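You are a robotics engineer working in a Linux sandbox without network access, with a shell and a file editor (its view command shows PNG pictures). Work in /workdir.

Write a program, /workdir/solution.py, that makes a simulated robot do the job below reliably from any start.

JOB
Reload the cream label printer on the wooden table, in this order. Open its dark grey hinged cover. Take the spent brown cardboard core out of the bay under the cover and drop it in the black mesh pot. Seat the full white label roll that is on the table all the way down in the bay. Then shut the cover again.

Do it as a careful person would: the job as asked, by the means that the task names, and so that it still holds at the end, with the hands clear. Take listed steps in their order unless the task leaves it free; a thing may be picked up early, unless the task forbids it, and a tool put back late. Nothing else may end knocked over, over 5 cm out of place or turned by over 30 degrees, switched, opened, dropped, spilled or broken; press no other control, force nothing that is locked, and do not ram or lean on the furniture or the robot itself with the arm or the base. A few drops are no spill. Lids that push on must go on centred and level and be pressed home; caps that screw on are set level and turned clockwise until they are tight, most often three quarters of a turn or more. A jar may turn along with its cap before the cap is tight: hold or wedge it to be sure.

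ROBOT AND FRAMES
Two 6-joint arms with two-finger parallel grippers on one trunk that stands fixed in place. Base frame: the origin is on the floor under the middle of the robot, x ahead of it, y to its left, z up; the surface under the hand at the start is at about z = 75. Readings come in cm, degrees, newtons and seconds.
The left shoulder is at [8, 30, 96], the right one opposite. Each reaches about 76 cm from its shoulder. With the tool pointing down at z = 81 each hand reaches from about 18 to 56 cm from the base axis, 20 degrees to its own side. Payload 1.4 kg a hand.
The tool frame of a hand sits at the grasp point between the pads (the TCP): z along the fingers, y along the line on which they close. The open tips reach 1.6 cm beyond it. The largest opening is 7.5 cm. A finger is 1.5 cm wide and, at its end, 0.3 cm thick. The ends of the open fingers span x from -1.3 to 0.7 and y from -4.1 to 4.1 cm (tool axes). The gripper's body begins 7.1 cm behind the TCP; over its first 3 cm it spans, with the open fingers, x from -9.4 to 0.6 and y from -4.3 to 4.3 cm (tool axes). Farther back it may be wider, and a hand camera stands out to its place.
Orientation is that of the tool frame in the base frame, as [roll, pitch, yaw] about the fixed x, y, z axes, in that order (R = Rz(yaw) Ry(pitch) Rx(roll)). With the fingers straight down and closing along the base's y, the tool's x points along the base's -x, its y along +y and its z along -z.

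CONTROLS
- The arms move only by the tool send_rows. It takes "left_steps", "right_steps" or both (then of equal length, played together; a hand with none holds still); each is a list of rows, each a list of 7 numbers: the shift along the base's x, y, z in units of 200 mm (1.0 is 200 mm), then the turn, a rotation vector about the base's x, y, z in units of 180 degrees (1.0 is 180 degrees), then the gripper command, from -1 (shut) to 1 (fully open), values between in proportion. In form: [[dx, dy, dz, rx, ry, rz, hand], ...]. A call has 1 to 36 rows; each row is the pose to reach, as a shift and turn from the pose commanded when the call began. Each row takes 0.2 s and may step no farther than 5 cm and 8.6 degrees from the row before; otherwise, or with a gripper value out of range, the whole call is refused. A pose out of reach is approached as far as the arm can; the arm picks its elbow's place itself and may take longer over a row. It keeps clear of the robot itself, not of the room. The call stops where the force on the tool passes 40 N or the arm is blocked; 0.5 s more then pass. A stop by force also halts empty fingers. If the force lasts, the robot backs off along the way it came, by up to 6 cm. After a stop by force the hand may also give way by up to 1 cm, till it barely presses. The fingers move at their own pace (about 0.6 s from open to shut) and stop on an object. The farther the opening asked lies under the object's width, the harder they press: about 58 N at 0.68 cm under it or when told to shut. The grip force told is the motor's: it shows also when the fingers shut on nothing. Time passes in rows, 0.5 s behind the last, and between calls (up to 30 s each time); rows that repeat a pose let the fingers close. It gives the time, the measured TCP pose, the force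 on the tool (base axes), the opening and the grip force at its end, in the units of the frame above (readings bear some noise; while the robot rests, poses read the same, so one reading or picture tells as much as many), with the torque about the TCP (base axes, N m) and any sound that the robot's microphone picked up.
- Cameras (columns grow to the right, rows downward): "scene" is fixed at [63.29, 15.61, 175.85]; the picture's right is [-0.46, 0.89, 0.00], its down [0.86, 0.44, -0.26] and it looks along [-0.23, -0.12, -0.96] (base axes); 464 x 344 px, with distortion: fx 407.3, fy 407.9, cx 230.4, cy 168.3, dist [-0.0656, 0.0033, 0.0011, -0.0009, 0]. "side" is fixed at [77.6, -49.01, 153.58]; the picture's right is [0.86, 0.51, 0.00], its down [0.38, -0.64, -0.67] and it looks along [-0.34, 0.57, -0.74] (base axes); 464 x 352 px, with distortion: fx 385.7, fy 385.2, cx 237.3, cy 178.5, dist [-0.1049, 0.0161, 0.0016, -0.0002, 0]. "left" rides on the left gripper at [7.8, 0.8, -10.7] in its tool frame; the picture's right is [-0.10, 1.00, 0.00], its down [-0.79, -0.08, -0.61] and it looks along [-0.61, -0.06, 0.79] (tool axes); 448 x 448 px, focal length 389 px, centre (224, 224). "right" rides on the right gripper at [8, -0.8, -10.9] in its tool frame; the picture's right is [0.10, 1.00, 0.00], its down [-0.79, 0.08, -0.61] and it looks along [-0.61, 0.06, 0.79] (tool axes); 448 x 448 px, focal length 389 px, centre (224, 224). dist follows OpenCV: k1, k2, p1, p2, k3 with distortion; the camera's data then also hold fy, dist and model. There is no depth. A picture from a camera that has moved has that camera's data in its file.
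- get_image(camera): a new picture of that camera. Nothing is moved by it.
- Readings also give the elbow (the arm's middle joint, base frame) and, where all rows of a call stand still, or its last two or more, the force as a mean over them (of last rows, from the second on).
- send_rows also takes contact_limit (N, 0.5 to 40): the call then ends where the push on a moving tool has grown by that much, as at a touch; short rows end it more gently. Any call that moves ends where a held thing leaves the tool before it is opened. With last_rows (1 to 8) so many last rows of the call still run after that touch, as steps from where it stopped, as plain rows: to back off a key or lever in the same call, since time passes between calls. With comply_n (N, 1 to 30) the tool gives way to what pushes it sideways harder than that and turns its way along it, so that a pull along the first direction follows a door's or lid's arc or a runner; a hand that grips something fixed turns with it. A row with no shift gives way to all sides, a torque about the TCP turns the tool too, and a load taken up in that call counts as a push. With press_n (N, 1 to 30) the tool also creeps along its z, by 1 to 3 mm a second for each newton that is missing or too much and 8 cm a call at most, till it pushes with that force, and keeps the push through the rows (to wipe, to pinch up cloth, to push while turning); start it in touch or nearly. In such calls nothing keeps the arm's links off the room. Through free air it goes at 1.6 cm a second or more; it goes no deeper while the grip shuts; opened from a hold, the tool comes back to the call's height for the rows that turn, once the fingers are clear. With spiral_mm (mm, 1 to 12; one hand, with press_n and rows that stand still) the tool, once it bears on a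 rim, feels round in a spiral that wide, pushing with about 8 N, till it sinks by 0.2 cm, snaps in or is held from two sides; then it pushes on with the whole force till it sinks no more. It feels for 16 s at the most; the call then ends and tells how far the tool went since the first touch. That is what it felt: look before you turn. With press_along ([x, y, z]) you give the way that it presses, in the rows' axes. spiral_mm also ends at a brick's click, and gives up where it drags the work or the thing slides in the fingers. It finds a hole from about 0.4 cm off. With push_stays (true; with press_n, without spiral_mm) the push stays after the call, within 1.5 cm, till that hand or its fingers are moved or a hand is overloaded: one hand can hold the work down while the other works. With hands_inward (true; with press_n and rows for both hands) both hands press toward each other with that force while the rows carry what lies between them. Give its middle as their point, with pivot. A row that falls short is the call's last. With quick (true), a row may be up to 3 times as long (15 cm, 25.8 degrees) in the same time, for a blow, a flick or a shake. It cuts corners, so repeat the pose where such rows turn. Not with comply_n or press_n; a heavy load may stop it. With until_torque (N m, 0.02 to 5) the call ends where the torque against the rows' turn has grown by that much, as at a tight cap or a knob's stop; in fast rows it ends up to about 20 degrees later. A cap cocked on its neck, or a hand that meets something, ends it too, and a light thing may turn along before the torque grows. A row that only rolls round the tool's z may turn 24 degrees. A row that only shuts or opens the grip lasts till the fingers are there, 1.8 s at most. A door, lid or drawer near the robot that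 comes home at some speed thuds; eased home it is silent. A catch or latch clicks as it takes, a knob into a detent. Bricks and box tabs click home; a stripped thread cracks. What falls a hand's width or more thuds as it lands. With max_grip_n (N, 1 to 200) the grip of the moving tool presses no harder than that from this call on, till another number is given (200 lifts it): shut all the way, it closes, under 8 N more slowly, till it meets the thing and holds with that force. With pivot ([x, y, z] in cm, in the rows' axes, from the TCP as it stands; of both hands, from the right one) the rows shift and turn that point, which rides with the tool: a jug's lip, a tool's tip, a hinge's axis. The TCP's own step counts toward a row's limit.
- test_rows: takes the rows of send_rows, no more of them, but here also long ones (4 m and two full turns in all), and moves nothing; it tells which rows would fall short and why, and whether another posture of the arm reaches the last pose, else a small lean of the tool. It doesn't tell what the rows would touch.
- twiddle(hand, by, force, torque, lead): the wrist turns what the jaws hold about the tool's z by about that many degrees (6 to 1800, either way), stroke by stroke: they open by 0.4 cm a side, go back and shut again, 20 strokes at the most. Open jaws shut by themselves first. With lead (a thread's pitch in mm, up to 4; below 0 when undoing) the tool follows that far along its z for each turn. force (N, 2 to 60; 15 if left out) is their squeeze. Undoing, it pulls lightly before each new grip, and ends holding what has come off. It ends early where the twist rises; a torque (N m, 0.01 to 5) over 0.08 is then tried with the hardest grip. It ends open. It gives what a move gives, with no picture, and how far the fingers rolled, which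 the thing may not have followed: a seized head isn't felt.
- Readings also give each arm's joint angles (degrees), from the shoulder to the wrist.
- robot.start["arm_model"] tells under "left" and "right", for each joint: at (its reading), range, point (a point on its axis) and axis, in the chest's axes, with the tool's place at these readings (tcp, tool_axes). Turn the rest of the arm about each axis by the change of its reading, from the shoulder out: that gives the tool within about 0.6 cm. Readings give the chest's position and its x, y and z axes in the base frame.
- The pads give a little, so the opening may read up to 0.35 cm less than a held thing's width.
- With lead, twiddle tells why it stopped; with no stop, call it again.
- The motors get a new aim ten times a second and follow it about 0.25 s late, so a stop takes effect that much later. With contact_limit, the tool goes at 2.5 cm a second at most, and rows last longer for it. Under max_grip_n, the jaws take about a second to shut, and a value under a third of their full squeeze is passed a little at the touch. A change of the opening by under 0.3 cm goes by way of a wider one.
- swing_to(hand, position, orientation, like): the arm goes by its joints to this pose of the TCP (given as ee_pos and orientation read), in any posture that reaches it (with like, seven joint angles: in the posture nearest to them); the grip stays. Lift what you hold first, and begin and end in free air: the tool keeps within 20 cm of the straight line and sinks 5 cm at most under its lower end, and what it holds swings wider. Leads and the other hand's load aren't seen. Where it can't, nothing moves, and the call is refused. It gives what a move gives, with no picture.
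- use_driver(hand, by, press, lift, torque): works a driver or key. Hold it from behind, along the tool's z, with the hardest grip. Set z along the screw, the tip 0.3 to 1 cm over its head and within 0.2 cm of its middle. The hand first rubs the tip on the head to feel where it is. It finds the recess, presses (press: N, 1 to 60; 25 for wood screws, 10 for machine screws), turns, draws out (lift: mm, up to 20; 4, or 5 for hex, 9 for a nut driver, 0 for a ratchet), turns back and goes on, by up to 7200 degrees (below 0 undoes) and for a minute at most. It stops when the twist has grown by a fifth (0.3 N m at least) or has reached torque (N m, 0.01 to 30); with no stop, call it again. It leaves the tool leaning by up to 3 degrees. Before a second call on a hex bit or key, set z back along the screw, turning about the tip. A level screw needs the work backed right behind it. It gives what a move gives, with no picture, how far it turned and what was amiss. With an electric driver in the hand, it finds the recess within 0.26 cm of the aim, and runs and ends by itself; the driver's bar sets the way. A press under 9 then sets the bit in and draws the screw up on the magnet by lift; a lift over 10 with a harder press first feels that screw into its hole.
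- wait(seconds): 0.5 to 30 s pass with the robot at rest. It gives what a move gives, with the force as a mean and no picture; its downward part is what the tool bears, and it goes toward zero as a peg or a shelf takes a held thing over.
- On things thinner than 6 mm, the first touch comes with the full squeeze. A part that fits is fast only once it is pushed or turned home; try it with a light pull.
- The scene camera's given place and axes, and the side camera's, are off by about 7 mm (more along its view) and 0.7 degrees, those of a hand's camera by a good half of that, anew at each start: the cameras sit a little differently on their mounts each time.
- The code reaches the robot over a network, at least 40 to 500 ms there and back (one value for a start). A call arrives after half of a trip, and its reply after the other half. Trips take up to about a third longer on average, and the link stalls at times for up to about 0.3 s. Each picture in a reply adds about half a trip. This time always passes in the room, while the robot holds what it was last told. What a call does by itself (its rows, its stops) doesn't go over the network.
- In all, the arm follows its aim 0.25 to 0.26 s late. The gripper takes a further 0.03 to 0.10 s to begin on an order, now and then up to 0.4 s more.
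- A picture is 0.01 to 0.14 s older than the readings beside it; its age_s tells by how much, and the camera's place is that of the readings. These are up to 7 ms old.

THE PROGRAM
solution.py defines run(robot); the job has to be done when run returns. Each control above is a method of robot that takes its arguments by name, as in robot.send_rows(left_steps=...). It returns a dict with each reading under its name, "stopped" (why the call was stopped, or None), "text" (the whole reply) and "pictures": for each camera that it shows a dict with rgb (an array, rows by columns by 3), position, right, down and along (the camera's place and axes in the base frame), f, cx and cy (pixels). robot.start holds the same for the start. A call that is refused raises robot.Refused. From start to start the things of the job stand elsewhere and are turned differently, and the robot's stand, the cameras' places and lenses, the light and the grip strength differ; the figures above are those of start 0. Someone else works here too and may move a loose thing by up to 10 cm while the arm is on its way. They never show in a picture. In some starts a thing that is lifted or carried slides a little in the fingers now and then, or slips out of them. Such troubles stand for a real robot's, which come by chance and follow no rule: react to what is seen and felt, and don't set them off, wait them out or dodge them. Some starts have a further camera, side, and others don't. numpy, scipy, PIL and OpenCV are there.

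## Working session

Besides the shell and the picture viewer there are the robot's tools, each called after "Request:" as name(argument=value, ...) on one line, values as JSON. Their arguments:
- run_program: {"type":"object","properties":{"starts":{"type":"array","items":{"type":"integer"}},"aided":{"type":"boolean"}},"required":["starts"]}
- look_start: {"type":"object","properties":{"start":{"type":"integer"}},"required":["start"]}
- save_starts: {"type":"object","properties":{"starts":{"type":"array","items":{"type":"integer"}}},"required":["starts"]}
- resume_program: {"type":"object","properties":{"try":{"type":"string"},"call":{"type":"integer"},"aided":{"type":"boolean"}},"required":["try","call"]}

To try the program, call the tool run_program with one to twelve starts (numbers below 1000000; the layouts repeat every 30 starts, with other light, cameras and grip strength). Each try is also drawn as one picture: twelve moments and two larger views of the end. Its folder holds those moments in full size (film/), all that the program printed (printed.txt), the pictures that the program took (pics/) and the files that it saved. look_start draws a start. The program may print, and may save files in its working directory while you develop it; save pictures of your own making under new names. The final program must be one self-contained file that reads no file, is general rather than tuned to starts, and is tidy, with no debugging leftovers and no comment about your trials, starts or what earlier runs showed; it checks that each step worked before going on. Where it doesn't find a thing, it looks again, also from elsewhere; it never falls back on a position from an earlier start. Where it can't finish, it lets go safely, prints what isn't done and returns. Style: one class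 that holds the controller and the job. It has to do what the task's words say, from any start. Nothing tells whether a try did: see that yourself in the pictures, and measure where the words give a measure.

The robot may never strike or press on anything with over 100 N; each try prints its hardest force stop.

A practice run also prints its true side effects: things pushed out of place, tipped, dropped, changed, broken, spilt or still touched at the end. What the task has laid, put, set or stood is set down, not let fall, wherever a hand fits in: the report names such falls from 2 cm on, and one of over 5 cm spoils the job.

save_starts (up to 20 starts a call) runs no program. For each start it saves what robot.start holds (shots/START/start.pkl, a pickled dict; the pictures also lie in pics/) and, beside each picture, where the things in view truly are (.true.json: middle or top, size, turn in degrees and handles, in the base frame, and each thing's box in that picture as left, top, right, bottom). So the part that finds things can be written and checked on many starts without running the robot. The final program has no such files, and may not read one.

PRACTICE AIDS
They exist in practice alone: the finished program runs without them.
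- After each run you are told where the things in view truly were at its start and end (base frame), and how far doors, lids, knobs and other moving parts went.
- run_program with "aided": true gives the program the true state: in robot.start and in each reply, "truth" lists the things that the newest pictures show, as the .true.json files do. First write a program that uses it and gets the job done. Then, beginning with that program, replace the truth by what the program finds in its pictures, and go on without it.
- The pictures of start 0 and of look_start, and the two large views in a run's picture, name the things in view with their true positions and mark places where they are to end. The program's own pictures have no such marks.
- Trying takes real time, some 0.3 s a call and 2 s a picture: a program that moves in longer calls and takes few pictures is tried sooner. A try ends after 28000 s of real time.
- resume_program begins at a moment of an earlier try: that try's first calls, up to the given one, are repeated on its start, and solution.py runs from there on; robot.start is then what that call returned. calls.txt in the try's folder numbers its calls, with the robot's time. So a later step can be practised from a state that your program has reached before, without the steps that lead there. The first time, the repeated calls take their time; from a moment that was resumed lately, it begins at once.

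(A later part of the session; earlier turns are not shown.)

```bash
cd /workdir/dev; cat p3_things.py p4_hand.py
```

```text
# ---------------------------------------------------------------- the things

TABLE, TABLE_END = 75.0, 92.0
# The printer's frame lies on the table under the middle of the bay, x towards the hinge.
RIM, BAY_FLOOR, BAY_HALF = 10.5, 2.0, vec(5.2, 4.8)
HINGE = vec(6.5, 0, 10.9)
TAB, TAB_WIDTH = vec(-12.1, 0, 1.15), 4.4       # in the cover's frame, from the hinge
COVER_OPEN = 103.0                              # just short of its stop
# The frame of a roll, core or pot lies in the middle of its upper end, z along its axis.
RADIUS = {'roll': 3.65, 'core': 1.47, 'pot': 4.0}
LENGTH = {'roll': 8.0, 'core': 8.0, 'pot': 9.8}
POT_FLOOR = 0.4
BLUE_TO_RED = {'roll': (0.75, 1.8), 'core': (0.42, 0.9), 'pot': (0.0, 2.5)}       # wood has about 0.2


def cover_frame(frame, angle):
    axes, origin = frame
    return axes @ turn([0, angle, 0]), origin + axes @ HINGE


def printer_solids(frame, angle):
    """The printer with its cover, the first two solids, open by that angle."""
    cover, (x, y) = cover_frame(frame, angle), BAY_HALF
    lining = [box(frame, (*low, BAY_FLOOR), (*high, RIM - 0.6), 'shade', traced=False) for low, high in (
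        ((-x - 0.1, -y), (0.02 - x, y)), ((x - 0.02, -y), (x + 0.1, y)),
        ((-x, -y - 0.1), (x, 0.02 - y)), ((-x, y - 0.02), (x, y + 0.1)))]
    return [box(cover, (-12.68, -7, -0.3), (0, 7, 0.3), 'grey', 0.18),
            box(cover, (-12.5, -2.2, 0.2), (-11.7, 2.2, 1.9), 'grey', 0.18),
            box(frame, (-13.2, -7.5, 2.1), (-x, 7.5, RIM), 'cream', 0.26),
            box(frame, (-x - 0.5, y, 2.1), (6.67, 7.5, RIM), 'cream', 0.26),
            box(frame, (-x - 0.5, -7.5, 2.1), (6.67, -y, RIM), 'cream', 0.26),
            box(frame, (x, -y - 0.5, 2.1), (6.67, y + 0.5, RIM), 'cream', 0.26),
            box(frame, (-x, -y, 0), (x, y, BAY_FLOOR), 'black'),
            box(frame, (-13.1, -7.4, 0), (6.6, 7.4, 1.9), 'grey', traced=False),
            box(frame, (-22.6, -4.5, 0), (-13.2, 4.5, 4.25), 'grey', 0.2),
            box(frame, (-10.77, 3.0, 10.3), (-8.83, 5.4, 10.95), 'green', 0.2),
            box(frame, (-10.6, -5.6, 10.3), (-9.0, -3.1, 11.02), 'black', 0.2),
            box(frame, (-10.2, -0.37, 10.45), (-9.8, 0.37, 10.52), 'black')] + lining


def thing_solids(name, frame):
    radius, length = RADIUS[name], LENGTH[name]
    if name == 'pot':
        return [cylinder(frame, radius, -length, 0, 'black')]
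    core = [cylinder(frame, RADIUS['core'], -length, 0, 'card'),
            *(cylinder(frame, 1.2, end - 0.02, end + 0.02, 'hollow') for end in (0, -length))]
    if name == 'core':
        return core
    return [cylinder(frame, radius, 0.25 - length, -0.25, 'white'), cylinder(frame, radius, -0.25, -0.05, 'pale'),
            cylinder(frame, radius, 0.05 - length, 0.25 - length, 'pale')] + core


def middle(name, frame):
    return frame[1] - frame[0][:, 2] * LENGTH[name] / 2


def tilt(frame):
    return np.degrees(np.arccos(np.clip(frame[0][2, 2], -1, 1)))


def lowest(name, frame):
    angle = np.radians(tilt(frame))
    return middle(name, frame)[2] - abs(np.cos(angle)) * LENGTH[name] / 2 - np.sin(angle) * RADIUS[name]


def moved(name, frame, shift, rotvec):
    """The frame after a shift and a turn about the thing's middle."""
    axes = turn(rotvec) @ frame[0]
    return axes, middle(name, frame) + shift + axes[:, 2] * LENGTH[name] / 2


def resting(name, x, y, floor, lying=None):
    """The frame of a thing that stands on a floor, or lies on it along a heading."""
    if lying is None:
        return EYE, vec(x, y, floor + LENGTH[name])
    axes = turn([0, 0, lying]) @ turn([0, 90, 0])
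    return axes, vec(x, y, floor + RADIUS[name]) + axes[:, 2] * LENGTH[name] / 2


def untraced(solids):
    return [solid._replace(traced=False) for solid in solids]


def looks_like(name, colours):
    """Which of the colours could be those of the thing."""
    low, high = BLUE_TO_RED[name]
    return (colours[..., 2] > low * colours[..., 0]) & (colours[..., 2] < high * colours[..., 0])


def share_in_sight(view, name, frame, others):
    """The share of a thing's bulk that the view shows, unhidden and in the thing's colour."""
    steps = np.linspace(-1, 1, 5)
    grid = np.stack(np.meshgrid(steps, steps, steps), -1).reshape(-1, 3)
    points = middle(name, frame) + (grid * vec(RADIUS[name], RADIUS[name], LENGTH[name]) * 0.42) @ frame[0].T
    rays, pixels = points - view.position, project(view, points)
    free = np.min([ray_depths(solid, view.position, rays) for solid in others], 0) > 1
    return np.mean(free * sample(view.mask, pixels) * looks_like(name, sample(view.rgb, pixels)))


def search(view, solids_at, low, high):
    """The places (x, y) in an area where the outline of solids_at(x, y) lies best on edges."""
    side, scores, places = 8.0, [], []
    steps = np.arange(-side / 2, side / 2, 0.4)
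    shifts = np.stack([*np.meshgrid(steps, steps), np.zeros((len(steps),) * 2)], -1).reshape(-1, 3)
    shades = {}
    for x in np.arange(low[0] + side / 2, high[0] + side / 2, side):
        for y in np.arange(low[1] + side / 2, high[1] + side / 2, side):
            solids = solids_at(x, y)
            edges = find_edges(view._replace(mask=np.ones_like(view.mask)), solids)
            if len(edges.owner) < 15:
                continue
            edges = Edges(*(part[::1 + len(edges.owner) // 90] for part in edges))
            blur = max(1, round(0.25 * view.lens[0] / np.linalg.norm(solids[0].centre - view.position)))
            if blur not in shades:
                shades[blur] = cv2.GaussianBlur(np.log(view.rgb + 15), (0, 0), blur)
            pixels = project(view, place(solids, edges.owner, edges.local) + shifts[:, None])
            match, known = blurred_match(view, shades[blur], edges, pixels, 1.3 * blur)
            scores.append(match.sum(1) / (0.5 * known.sum(1) + 0.5 * len(edges.owner) + 10))
            places.append(shifts[:, :2] + (x, y))
    if not scores:
        return []
    places, found = np.concatenate(places), []
    scores = np.concatenate(scores) * (places < high).all(1)
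    while len(found) < 4 and scores.max() > 0.25:
        found.append((scores.max(), places[scores.argmax()]))
        scores[np.linalg.norm(places - found[-1][1], axis=1) < 2.5] = 0
    return found


def colour_map(view, height, low, high, cell=0.5):
    """The picture laid onto the cells of a level plane, and the place of each cell."""
    x, y = np.meshgrid(np.arange(low[0], high[0], cell), np.arange(low[1], high[1], cell), indexing='ij')
    places = np.stack([x, y, 0 * x + height], -1)
    return sample(view.rgb, project(view, places)), places


def find_printer(view, cover, low, high):
    """The printer's frame as one fixed camera sees it, or None. The green button gives the clue."""
    colours, places = colour_map(view, TABLE + 11, low, high)
    red, green, blue = np.moveaxis(colours, -1, 0)
    greenness = cv2.blur(np.minimum(green - red, 3 * (green - 0.9 * blue)) / (green + 30), (3, 3))
    shade = cv2.GaussianBlur(np.log(view.rgb + 15), (0, 0), 3)
    for _ in range(3):
        button = places.reshape(-1, 3)[greenness.argmax()] - 11 * UP
        greenness[np.linalg.norm(places[..., :2] - button[:2], axis=-1) < 4] = -1
        guesses = []
        for yaw in range(-180, 180, 6):
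            axes = turn([0, 0, yaw])
            origin = button - axes @ vec(-9.8, 4.2, 0)
            solids = printer_solids((axes, origin), cover)
            edges = find_edges(view, solids)
            match, _ = blurred_match(view, shade, edges, project(view, place(solids, edges.owner, edges.local)), 3)
            guesses.append((match.sum() / (len(match) + 30), *origin, yaw))
        x, seen = fit(lambda x: (view, printer_solids((turn([0, 0, x[3]]), x[:3]), cover)),
                      max(guesses)[1:], (1, 1, 1, 4))
        if seen > 0.6:
            return turn([0, 0, x[3]]), x[:3]
    return None


# ---------------------------------------------------------------- hand and arm

# In tool axes: the spot between the pads that the job's moves steer.
PAD = vec(-0.1, 0, 0.7)
FULL_OPENING = 7.5
# The outline of a finger as the hand's camera sees it, y counted outward from its pad.
FINGER = np.array([(0.7, 1.48, -3.2), (0.72, 0.64, -1.22), (0.65, 0.2, 1.57), (0.56, -0.03, 1.59),
                   (-0.52, -0.02, 1.61), (-1.91, -0.02, 0), (-4.14, 0.13, -2.5)])


def finger(points, opening, side):
    return (np.array(points, float) + (0, opening / 2, 0)) * (1, side, 1)


def camera_offset(view, opening):
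    """How far a hand camera (view in tool axes) sits from its stated place, and how sure that is."""
    points, ahead = [], []
    for side in (1, -1):
        corners = finger(FINGER, opening, side)
        for a, b, count in zip(corners, corners[1:], (8, 10, 2, 5, 7, 8)):
            points += list(a + (b - a) * (np.arange(count)[:, None] + 0.5) / count)
            ahead += [0.05 * side * unit(b - a)] * count
    points = np.array(points)
    tangent = unit(project(view, points + ahead) - project(view, points))
    normal = np.stack([-tangent[:, 1], tangent[:, 0]], 1)
    offset = np.zeros(3)
    for step, count, gap in ((0.1, 12, 2.5), (0.025, 6, 1.2), (0.008, 5, 0.8)):
        steps = np.arange(-count, count + 1) * step
        trials = offset + np.stack(np.meshgrid(steps, steps, 2 * steps), -1).reshape(-1, 3) @ view.axes
        pixels = project(view, points - trials[:, None])
        red = cv2.GaussianBlur(view.rgb[..., 0], (0, 0), 0.6 * gap)
        outside, inside = sample(red, pixels + gap * normal), sample(red, pixels - gap * normal)
        offset = trials[np.sqrt(np.maximum(outside - inside, 0)).mean(1).argmax()]
    pixels = project(view, points - offset)
    outside, inside = (sample(view.rgb[..., 0], pixels + gap * normal) for gap in (2.5, -2.5))
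    return offset, np.mean(outside > 1.25 * inside + 3)


def hand_mask(view, opening):
    """One where a hand camera (view in tool axes) looks past its own gripper."""
    hulls = [np.array([(x, y, z) for x in (-9.4, 0.8) for y in (-8, 8) for z in (-6.3, -9)], float)]
    base = [(0.7, 3.2, -5.2), (0.7, 3.2, -7), (-6, 0.1, -4.6), (-8, 0.1, -7)]
    for side in (1, -1):
        hulls += [finger(FINGER[1:], opening, side), finger([FINGER[1], FINGER[0], FINGER[-1], *base], opening, side)]
    mask = np.ones(view.mask.shape, np.uint8)
    for hull in hulls:
        cv2.fillConvexPoly(mask, cv2.convexHull(project(view, hull).round().astype(np.int32)), 0)
    return cv2.erode(mask, np.ones((7, 7), np.uint8)).astype(np.float32)


def hand_hull(opening, camera):
    """Points of the hand, from the pad in tool axes, and the room that each should have."""
    corners = [(0.65, 0.2, 1.6, 0.7), (-0.5, 0.2, 1.6, 0.7), (0.7, 0.45, 0.2, 0.7), (-1.7, 0.45, 0.2, 0.7),
               (0.7, 0.65, -1.2, 0.8), (-2.9, 0.65, -1.2, 0.8), (0.7, 1.05, -2.2, 0.8), (0.7, 1.5, -3.2, 1),
               (-4.7, 1.2, -3.2, 1), (0.7, 3.3, -5, 1.3), (-6, 2.5, -5, 1.3), (-9.4, 3.1, -6.8, 1.6)]
    points = [finger([c[:3] for c in corners], opening, side) for side in (1, -1)]
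    points.append([(-9.4, 5, -9), (-9.4, -5, -9), (-9.4, 0, -7), (-4.4, 0, -13), (-4.4, 0, -19),
                   camera, camera * (0.5, 1, 1)])
    return np.concatenate(points) - PAD, np.array([c[3] for c in corners] * 2 + [1.5, 1.5, 1.5, 5, 6.5, 3.4, 2])


def distances(solid, points):
    """Distance of each point from the solid, negative inside."""
    local = np.abs((points - solid.centre) @ solid.axes)
    if solid.round:
        over = np.stack([np.hypot(local[..., 0], local[..., 1]), local[..., 2]], -1) - solid.half[1:]
    else:
        over = local - solid.half
    return np.linalg.norm(np.maximum(over, 0), axis=-1) + np.minimum(over.max(-1), 0)


Links = namedtuple('Links', 'base shoulder upper fore wrist to_wrist')


def arm_links(model, chest):
    point = np.array(model['point'], float) + chest
    roll = unit(np.array(model['axis'][6], float))
    centre = point[6] + roll * (roll @ (point[5] - point[6]))
    return Links(vec(*point[0, :2], point[1, 2]), np.linalg.norm(point[1, :2] - point[0, :2]),
                 np.linalg.norm(point[3] - point[1]), np.linalg.norm(point[4] - point[3]),
                 np.linalg.norm(centre - point[4]), np.array(model['tool_axes']) @ (centre - chest - model['tcp']))


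def reach_slack(links, tcp, axes):
    """The room, about in cm, that a tool pose leaves to a stretch that is still steady, and to the wrist's stops."""
    centre = tcp + axes @ links.to_wrist - links.base
    out = unit(centre * (1, 1, 0))
    across = np.cross(UP, out)
    aside = axes[:, 2] @ across
    link = unit(axes[:, 2] - aside * across)
    wrist = centre - links.wrist * link - links.shoulder * out
    span = np.linalg.norm(wrist)
    fold = np.arccos(np.clip((span ** 2 + links.fore ** 2 - links.upper ** 2) / (2 * span * links.fore), -1, 1))
    bend = np.degrees(np.arctan2(wrist[2], wrist @ out) - fold - np.arctan2(link[2], link @ out))
    roll = np.degrees(np.arccos(np.clip(np.cross(across, link) @ axes[:, 0], -1, 1)))
    return min(links.upper + links.fore - 3 - span, span - 16, (96 - bend) / 4, (108 - roll) / 4,
               (78 - abs(np.degrees(np.arcsin(np.clip(aside, -1, 1))))) / 4)
```

```bash
cd /workdir/dev; sed -n 1,420p p5_job.py
```

```text
# ---------------------------------------------------------------- controller and job

HANDS = {'left': 1, 'right': -1}
AREA = (22, -52), (74, 52)      # where on the table things are looked for
SEEN, FOUND, SURE = 0.58, 0.7, 0.8      # shares of an outline: where a thing is expected, anywhere, beyond doubt
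CARRY = TABLE + RIM + 2.6       # the height at which a held thing's foot passes over everything
OVERHEAD = TABLE + 29           # the height at which the fingers pass over the open cover
GRIP_DEPTH = {'core': 1.7, 'roll': 1.7}
GRIP_FORCE = {'core': 28, 'roll': 52}
GRIP_OPENING = {'core': 4.8, 'roll': FULL_OPENING}
GRIP_PLAY = {'core': 0.25, 'roll': 0.14}        # how nearly the open fingers must be centred
DIP = 1.35                      # how far the pad may go under the rim of the pot or, round the roll, of the bay
TRIES = 5


class Reloader:
    """Steers both arms and does the job. Poses are those of the pad, as the cameras see them.

    A step that goes wrong raises RuntimeError. The hand then backs off, and the step begins
    again from what the cameras show.
    """

    def __init__(self, robot):
        self.robot = robot
        self.reading = robot.start
        self.camera_shift = {}      # of each fixed camera, so that all agree on the printer's place
        self.camera = {}            # place and axes of each hand's camera on its gripper
        self.links = {hand: arm_links(robot.start['arm_model'][hand], np.array(robot.start['chest position']))
                      for hand in HANDS}
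        self.aim = {hand: self.read_pose(hand) for hand in HANDS}
        self.opening = dict.fromkeys(HANDS, FULL_OPENING)
        # A hand is truly off its reading by shift and skew, and rests short of its aim by lag.
        self.shift, self.skew, self.lag = ({hand: np.zeros(3) for hand in HANDS} for _ in range(3))
        self.printer = None
        self.cover = 0.0
        self.things = {}            # frames in the room
        self.held = {}              # for a hand, the thing's name and its frame in tool axes
        self.clutter = []
        self.roll_lifted = False

    # ------------------------------------------------------------ poses and moves

    def read_pose(self, hand):
        axes = Rotation.from_euler('xyz', self.reading[hand + '_orientation'], degrees=True).as_matrix()
        return np.array(self.reading[hand + '_ee_pos'], float), axes

    def pose(self, hand):
        tcp, axes = self.read_pose(hand)
        axes = turn(self.skew[hand]) @ axes
        return tcp + self.shift[hand] + axes @ PAD, axes

    def as_read(self, hand, pad, axes):
        return pad - axes @ PAD - self.shift[hand], turn(-self.skew[hand]) @ axes

    def slack(self, hand, pad, axes):
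        return reach_slack(self.links[hand], *self.as_read(hand, pad, axes))

    def bearing(self, hand, spot):
        return heading_of(spot - self.links[hand].base)

    def reachable(self, hand, spot, axes, point=np.zeros(3)):
        """The pose that puts a point of the hand on the spot, leaning otherwise than asked only if it must."""
        level = np.cross(turn([0, 0, self.bearing(hand, spot)])[:, 0], UP)
        for extra in sorted(range(-40, 61), key=abs):
            for leaned in (axes @ turn([0, -extra, 0]), turn(level * extra / 3) @ axes):
                if self.slack(hand, spot - leaned @ point, leaned) >= 0:
                    return spot - leaned @ point, leaned
        raise RuntimeError(f'the {hand} hand does not reach {spot.round()}')

    def play(self, hand, poses, **options):
        """Sends poses (as read) as rows."""
        grip = 2 * self.opening[hand] / FULL_OPENING - 1
        for first in range(0, len(poses), 36):
            part, (tcp, axes) = poses[first:first + 36], self.aim[hand]
            rows = [[*((p - tcp) / 20).tolist(), *(turn_of(a @ axes.T) / 180).tolist(), grip] for p, a in part]
            self.reading = self.robot.send_rows(**{hand + '_steps': rows}, **options)
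            self.aim[hand] = self.read_pose(hand) if self.reading['stopped'] else part[-1]
            if self.reading['stopped']:
                raise RuntimeError(f'the {hand} arm was stopped: {self.reading["stopped"]}')
            if self.has_lost_hold(hand):
                raise RuntimeError(f'the {self.held[hand][0]} has slipped out of the fingers')

    def move(self, hand, way, step):
        """Moves in straight lines through poses, by at most `step` a row."""
        goals = [self.as_read(hand, pad + self.lag[hand], axes) for pad, axes in way]
        poses = interpolate(self.aim[hand], goals, step)
        self.play(hand, poses + poses[-1:])

    def is_free(self, hand, way):
        """True unless the hand would run into something on that way."""
        if self.printer is None:
            return True
        start, (points, room) = self.pose(hand), hand_hull(self.reading[hand + '_opening'], self.camera[hand][0])
        hull = np.array([pad + points @ axes.T for pad, axes in [start] + interpolate(start, way, 1.0)])
        gaps = (np.min([distances(solid, hull) for solid in self.solids() + self.clutter], 0) - room).min(1)
        return gaps.min() > min(gaps[0] - 0.4, -0.8)

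    def travel(self, hand, way, step=2.5):
        """A move through free air, over the top if need be, checked for having arrived."""
        if not self.is_free(hand, way):
            way = [self.reachable(hand, vec(*pad[:2], OVERHEAD), axes) for pad, axes in (self.pose(hand), way[-1])] + way[-1:]
            if not self.is_free(hand, way):
                raise RuntimeError(f'there is no free way to {way[-1][0].round()}')
        self.lag[hand] = 0.8 * UP * (hand in self.held)
        for legs in (way, way[-1:]):
            self.move(hand, legs, step)
            pad, axes = self.pose(hand)
            if np.linalg.norm(pad - way[-1][0]) < 2.8 and np.linalg.norm(turn_of(axes @ way[-1][1].T)) < 8:
                return
            self.aim[hand] = self.read_pose(hand)
        raise RuntimeError(f'the {hand} arm falls short of {way[-1][0].round()}')

    def settle(self, hand, pad, axes, within, step=1.0, tries=5):
        """Goes to a pose and leads the soft arm until it, or what it holds, is there. Gives what is left."""
        point = self.load_point(hand) if hand in self.held else np.zeros(3)
        for _ in range(tries):
            self.move(hand, [(pad, axes)], step)
            now, now_axes = self.pose(hand)
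            error = pad - now + (axes - now_axes) @ point
            if np.linalg.norm(error) < within:
                break
            self.lag[hand] = np.clip(self.lag[hand] + 0.7 * error, (-1.5, -1.5, -1.8), (1.5, 1.5, 2.5))
        return np.linalg.norm(error)

    def set_opening(self, hand, opening):
        self.opening[hand] = opening
        self.play(hand, [self.aim[hand]] * 2, max_grip_n=200)

    def grip(self, hand, force):
        """Shuts the fingers with that force and gives the opening at which they come to rest."""
        self.opening[hand] = 0.0
        for _ in range(6):
            before = self.reading[hand + '_opening']
            self.play(hand, [self.aim[hand]] * 3, max_grip_n=force)
            if abs(self.reading[hand + '_opening'] - before) < 0.05:
                break
        return self.reading[hand + '_opening']

    def park(self, hand):
        """Lifts the hand and swings it out to its own side, out of the cameras' way."""
        side, (pad, axes) = HANDS[hand], self.pose(hand)
        home = self.links[hand].base * (1, 1, 0) + vec(18, 17 * side, TABLE + 25)
        lifted = vec(min(pad[0], 42), pad[1], max(pad[2], TABLE + 23))
        self.travel(hand, [self.reachable(hand, vec(*pad[:2], lifted[2]), axes), self.reachable(hand, lifted, axes),
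                           self.reachable(hand, home, tool_axes(43 * side, 20))], 3.5)

    def cramp(self, hand, pads, axes, opening, obstacles):
        """How short of room and of reach the hand is at those places."""
        points, room = hand_hull(opening, self.camera[hand][0])
        hull = np.array(pads)[:, None] + points @ axes.T
        gap = np.min([distances(solid, hull) for solid in obstacles + self.clutter] + [hull[..., 2] - TABLE], 0)
        slack = self.slack(hand, pads[0], axes)
        return (np.maximum(room - gap, 0) ** 2).max(0).sum() + 0.1 * max(0, 2 - slack) ** 2 + 20 * max(0, -slack)

    # ------------------------------------------------------------ what is known

    def in_printer(self, x, y, z):
        return self.printer[1] + self.printer[0] @ vec(x, y, z)

    def from_printer(self, spot):
        return self.printer[0].T @ (spot - self.printer[1])

    def on_cover(self, angle, point):
        axes, origin = cover_frame(self.printer, angle)
        return origin + axes @ point

    def facing(self):
        return heading_of(self.printer[0][:, 0])

    def in_bay(self, name):
        return all(np.abs(self.from_printer(middle(name, self.things[name]))[:2]) < BAY_HALF)

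    def solids(self, *leave_out):
        """Everything that is known to be on the table, but for what is named."""
        solids = [] if 'printer' in leave_out else printer_solids(self.printer, self.cover)
        for name, frame in self.things.items():
            if name not in leave_out:
                solids += thing_solids(name, frame)
        return solids

    # ------------------------------------------------------------ looking

    def picture(self, camera):
        return self.robot.get_image(camera=camera)['pictures'][camera]

    def fixed_view(self, camera):
        view = make_view(self.picture(camera))
        return view._replace(position=view.position + self.camera_shift.get(camera, 0))

    def calibrate(self, hand, picture):
        """Finds the hand camera's true place on the gripper from the fingers in its picture."""
        view, (tcp, axes) = make_view(picture), self.read_pose(hand)
        view = view._replace(position=axes.T @ (view.position - tcp), axes=view.axes @ axes)
        offset, seen = camera_offset(view, self.reading[hand + '_opening'])
        if hand not in self.camera or seen > self.camera[hand][2]:
            self.camera[hand] = view.position + offset, view.axes, seen

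    def hand_view(self, hand):
        """A new picture of the hand's camera, as a view in tool axes."""
        view = make_view(self.picture(hand))._replace(position=self.camera[hand][0], axes=self.camera[hand][1])
        return view._replace(mask=hand_mask(view, self.reading[hand + '_opening']))

    def placed(self, hand, view, shift, skew):
        """A view in tool axes as it stands in the room, and the solids of what the hand holds."""
        tcp, axes = self.read_pose(hand)
        tcp, axes = tcp + shift, turn(skew) @ axes
        load = []
        if hand in self.held:
            name, (own, top) = self.held[hand]
            load = untraced(thing_solids(name, (axes @ own, tcp + axes @ top)))
        return view._replace(position=tcp + axes @ view.position, axes=view.axes @ axes.T), load

    def in_room(self, hand, view):
        return self.placed(hand, view, self.shift[hand], self.skew[hand])[0]

    def look_at_printer(self, hand, view, covers=None):
        """Corrects the hand's pose by the printer. False if it is not seen.

        With guesses of the cover's angle this is a first look, which also measures that angle.
        """
        others = untraced(self.solids('printer'))
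        spread = [0.8] * 3 + [2.5] * 3 + [8] if covers else [0.4] * 3 + [1.2] * 3 + [0.5]

        def scene(x):
            placed, load = self.placed(hand, view, x[:3], x[3:6])
            return placed, printer_solids(self.printer, x[6]) + others + load

        for cover in covers or [self.cover]:
            x, seen = fit(scene, [*self.shift[hand], *self.skew[hand], cover], spread)
            owner, support = edge_support(*scene(x))
            cover_seen = support[owner < 2].sum() / max(np.sum(owner < 2), 25)
            if seen > SEEN and (not covers or cover_seen > 0.5 and seen > FOUND):
                self.shift[hand], self.skew[hand], self.cover = x[:3], x[3:6], x[6]
                return True
        return False

    def sight_printer(self, hand, pad, axes):
        """Looks at the printer and its cover from a pose and, failing that, from farther off."""
        for away in (vec(0, 0, 0), vec(-2, 0, 2), vec(-5, 3 * HANDS[hand], 4)):
            self.travel(hand, [self.reachable(hand, pad + self.printer[0] @ away, axes)])
            view = self.hand_view(hand)
            if self.look_at_printer(hand, view, [self.cover, 0, COVER_OPEN, 20, 40, 60, 80]):
                return view
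        raise RuntimeError(f'the {hand} camera does not make out the printer')

    def look_on_table(self, hand, view, name, spread):
        """Corrects the place of a thing on the table, and the hand's height and tilt. False if it is not seen."""
        others, frame, shift, skew = untraced(self.solids(name)), self.things[name], self.shift[hand], self.skew[hand]

        def result(x):
            return shift + x[3] * UP, skew + (*x[4:], 0), moved(name, frame, (*x[:2], 0), x[2] * UP)

        def scene(x):
            placed, load = self.placed(hand, view, *result(x)[:2])
            return placed, thing_solids(name, result(x)[2]) + others + load

        yaw = 8 * spread if tilt(frame) > 45 else 0.1
        x, seen = fit(scene, np.zeros(6), [spread, spread, yaw, min(spread, 0.6), 2.2 * spread, 2.2 * spread])
        if seen > SEEN:
            self.shift[hand], self.skew[hand], self.things[name] = result(x)
        return seen > SEEN

    def measure(self, view, name, guesses, spread, others, axes=EYE):
        """The frame of a thing near one of the guesses, or None. Shift and turn are free along the axes."""
        best = SEEN, None
        for guess in guesses:
            def frame(x):
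                return moved(name, guess, axes @ x[:3], axes @ x[3:])

            x, seen = fit(lambda x: (view, thing_solids(name, frame(x)) + untraced(others)), np.zeros(6), spread)
            if seen > best[0]:
                best = seen, frame(x)
            if seen > SURE:
                break
        return best[1]

    def look_at_load(self, hand, view):
        """Measures how the held thing sits in the fingers, where it may have slid or swung."""
        (name, (own, top)), (pad, axes) = self.load(hand), self.pose(hand)
        swings = [turn(axes[:, 1] * angle) for angle in (0, -12, 12, -30, 30)]
        frame = self.measure(self.in_room(hand, view), name, [(swing @ own, pad + swing @ (top - pad)) for swing in swings],
                             [0.5, 0.12, 0.5, 1, 4, 1], self.solids('pot'), axes)
        if frame is not None:
            self.held[hand] = name, (axes.T @ frame[0], axes.T @ (frame[1] - pad) + PAD)

    def look_inside(self, view, name, floor, others):
        """The frame of a thing that stands or leans on the floor of the bay or the pot, or None."""
        upright = resting(name, *floor)
        guesses = [upright]
        if name == 'core':
            guesses += [moved(name, upright, np.zeros(3), turn([0, 0, way])[:, 0] * 22) for way in range(0, 360, 60)]
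        return self.measure(view, name, guesses, [1.1, 1.1, 0.35, 7, 7, 0.1], others)

    def look_in_bay(self, hand, name):
        """True if the thing is in the bay, whose frame is then known."""
        side = HANDS[hand]
        self.things.pop(name, None)
        for x, y, z, heading in ((-5, 4, 7, 40), (-6, 1, 9, 10)):
            view = self.sight_printer(hand, self.in_printer(x, y * side, RIM + z),
                                      tool_axes(self.facing() - heading * side, 26))
            frame = self.look_inside(self.in_room(hand, view), name, self.in_printer(0, 0, BAY_FLOOR), self.solids())
            if frame is not None:
                self.things[name] = frame
                return True
        return False

    def look_in_pot(self, hand):
        """True if the core is seen in the pot: a broad patch of its colour within the pot's mouth."""
        for aside in (0, 25):
            if 'pot' not in self.things:
                self.find(hand, 'pot')
            top = self.things['pot'][1]
            axes = tool_axes(self.bearing(hand, top) + aside * HANDS[hand], 8)
            self.travel(hand, self.way_out(hand) + [self.reachable(hand, top + 5 * UP + 1.5 * axes[:, 0], axes)])
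            view = self.hand_view(hand)
            if not self.look_on_table(hand, view, 'pot', 0.8):
                del self.things['pot']
                continue
            top, reach = self.things['pot'][1], RADIUS['pot'] - 0.6
            colours, places = colour_map(self.in_room(hand, view), top[2], top - reach, top + reach, 0.1)
            card = looks_like('core', colours) & (np.linalg.norm(places - top, axis=-1) < reach)
            if cv2.morphologyEx(card.astype(np.uint8), cv2.MORPH_OPEN, np.ones((7, 7))).mean() > 0.04:
                return True
        return False

    def search_table(self, view, name):
        """Searches a view for the thing, standing or lying: how sure the best find is, and its frame."""
        others, best = untraced(self.solids(name)), (0.0, None)
        for lying in [None] if name == 'pot' else [None, *range(0, 180, 20)]:
            def frame(x):
                return resting(name, *x[:2], TABLE, None if lying is None else lying + x[2])

            def scene(x):
                return view._replace(position=view.position + x[3] * UP), thing_solids(name, frame(x)) + others

            for match, spot in search(view, lambda x, y: thing_solids(name, frame((x, y, 0))), *AREA):
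                if (min(distances(solid, vec(*spot, TABLE + 1)) for solid in others + self.clutter) > RADIUS[name] - 1.5
                        and share_in_sight(view, name, frame((*spot, 0)), others) > 0.5):
                    x, seen = fit(scene, (*spot, 0, 0), (0.6, 0.6, 8, 0.4))
                    sure = seen * min(1, 0.6 + 0.6 * match)
                    best = max(best, (sure, frame(x)), key=lambda found: found[0])
            if best[0] > SURE and lying is None:
                break
        return best

    def find(self, hand, name):
        """Finds a thing on the table with the fixed cameras, or else with the hand's from several places."""
        self.things.pop(name, None)
        best = FOUND, None
        for lookout in (*self.camera_shift, -5, -35, 20):
            if lookout in self.camera_shift:
                view = self.fixed_view(lookout)
            else:
                heading = lookout * HANDS[hand]
                spot = self.links[hand].base * (1, 1, 0) + turn([0, 0, heading]) @ vec(26, 0, TABLE + 24)
                self.travel(hand, self.way_out(hand) + [self.reachable(hand, spot, tool_axes(heading, 10))])
                view = self.in_room(hand, self.hand_view(hand))
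            best = max(best, self.search_table(view, name), key=lambda found: found[0])
            if best[0] > SURE:
                break
        if best[1] is None:
            raise RuntimeError(f'the {name} is not to be seen')
        self.things[name] = best[1]

    def find_clutter(self, view):
        """Yellow things, such as a roll of tape, as room that the hands keep out of."""
        colours, places = colour_map(view, TABLE + 8, *AREA)
        red, green, blue = np.moveaxis(colours, -1, 0)
        yellow = ((green > 0.84 * red) & (blue < 0.4 * green) & (green > 40)).astype(np.uint8)
        count, labels = cv2.connectedComponents(cv2.morphologyEx(yellow, cv2.MORPH_OPEN, np.ones((3, 3))))
        patches = [places[labels == label] for label in range(1, count)]
        self.clutter = [box((EYE, np.zeros(3)), (*spots.min(0)[:2] - 0.5, TABLE), (*spots.max(0)[:2] + 0.5, TABLE + 12),
                            'wood') for spots in patches if len(spots) > 40]

    def locate_printer(self):
        """Finds the printer with the fixed cameras, and sets them right by it. False if none sees it."""
        found = False
        for camera in ('scene', 'side'):
            if camera in self.robot.start['pictures']:
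                view = self.fixed_view(camera)
                frame = find_printer(view, self.cover, *AREA)
                if frame is not None:
                    if not found:
                        found, self.printer = True, (frame[0], vec(*frame[1][:2], TABLE))
                        self.find_clutter(view)
                    self.camera_shift[camera] = self.camera_shift.get(camera, 0) + self.printer[1] - frame[1]
        return found

    def survey(self, hand):
        """Gets both hands out of the way and finds the printer, through a hand's camera if need be."""
        for each in HANDS:
            if each not in self.camera:
                self.calibrate(each, self.robot.start['pictures'][each])
        for each in HANDS:
            self.park(each)
            if self.camera[each][2] < 0.95:
                self.calibrate(each, self.picture(each))
        if self.locate_printer():
            return
        for y in (5, 20, -10):
            self.travel(hand, [self.reachable(hand, vec(34, y, TABLE + 32), tool_axes(-15, 10))])
            frame = find_printer(self.in_room(hand, self.hand_view(hand)), self.cover, *AREA)
            if frame is not None:
                self.printer = frame[0], vec(*frame[1][:2], TABLE)
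                return
        raise RuntimeError('the printer is not to be seen')

    # ------------------------------------------------------------ taking, carrying, setting down

    def has_lost_hold(self, hand):
        return hand in self.held and self.reading[hand + '_opening'] < 2 * RADIUS[self.held[hand][0]] - 0.8

    def load(self, hand):
        """The held thing's name and its frame in the room."""
        (name, (own, top)), (pad, axes) = self.held[hand], self.pose(hand)
        return name, (axes @ own, pad + axes @ (top - PAD))

    def load_point(self, hand):
        """The point by which the held thing is steered, a little under its middle, from the pad in tool axes."""
```

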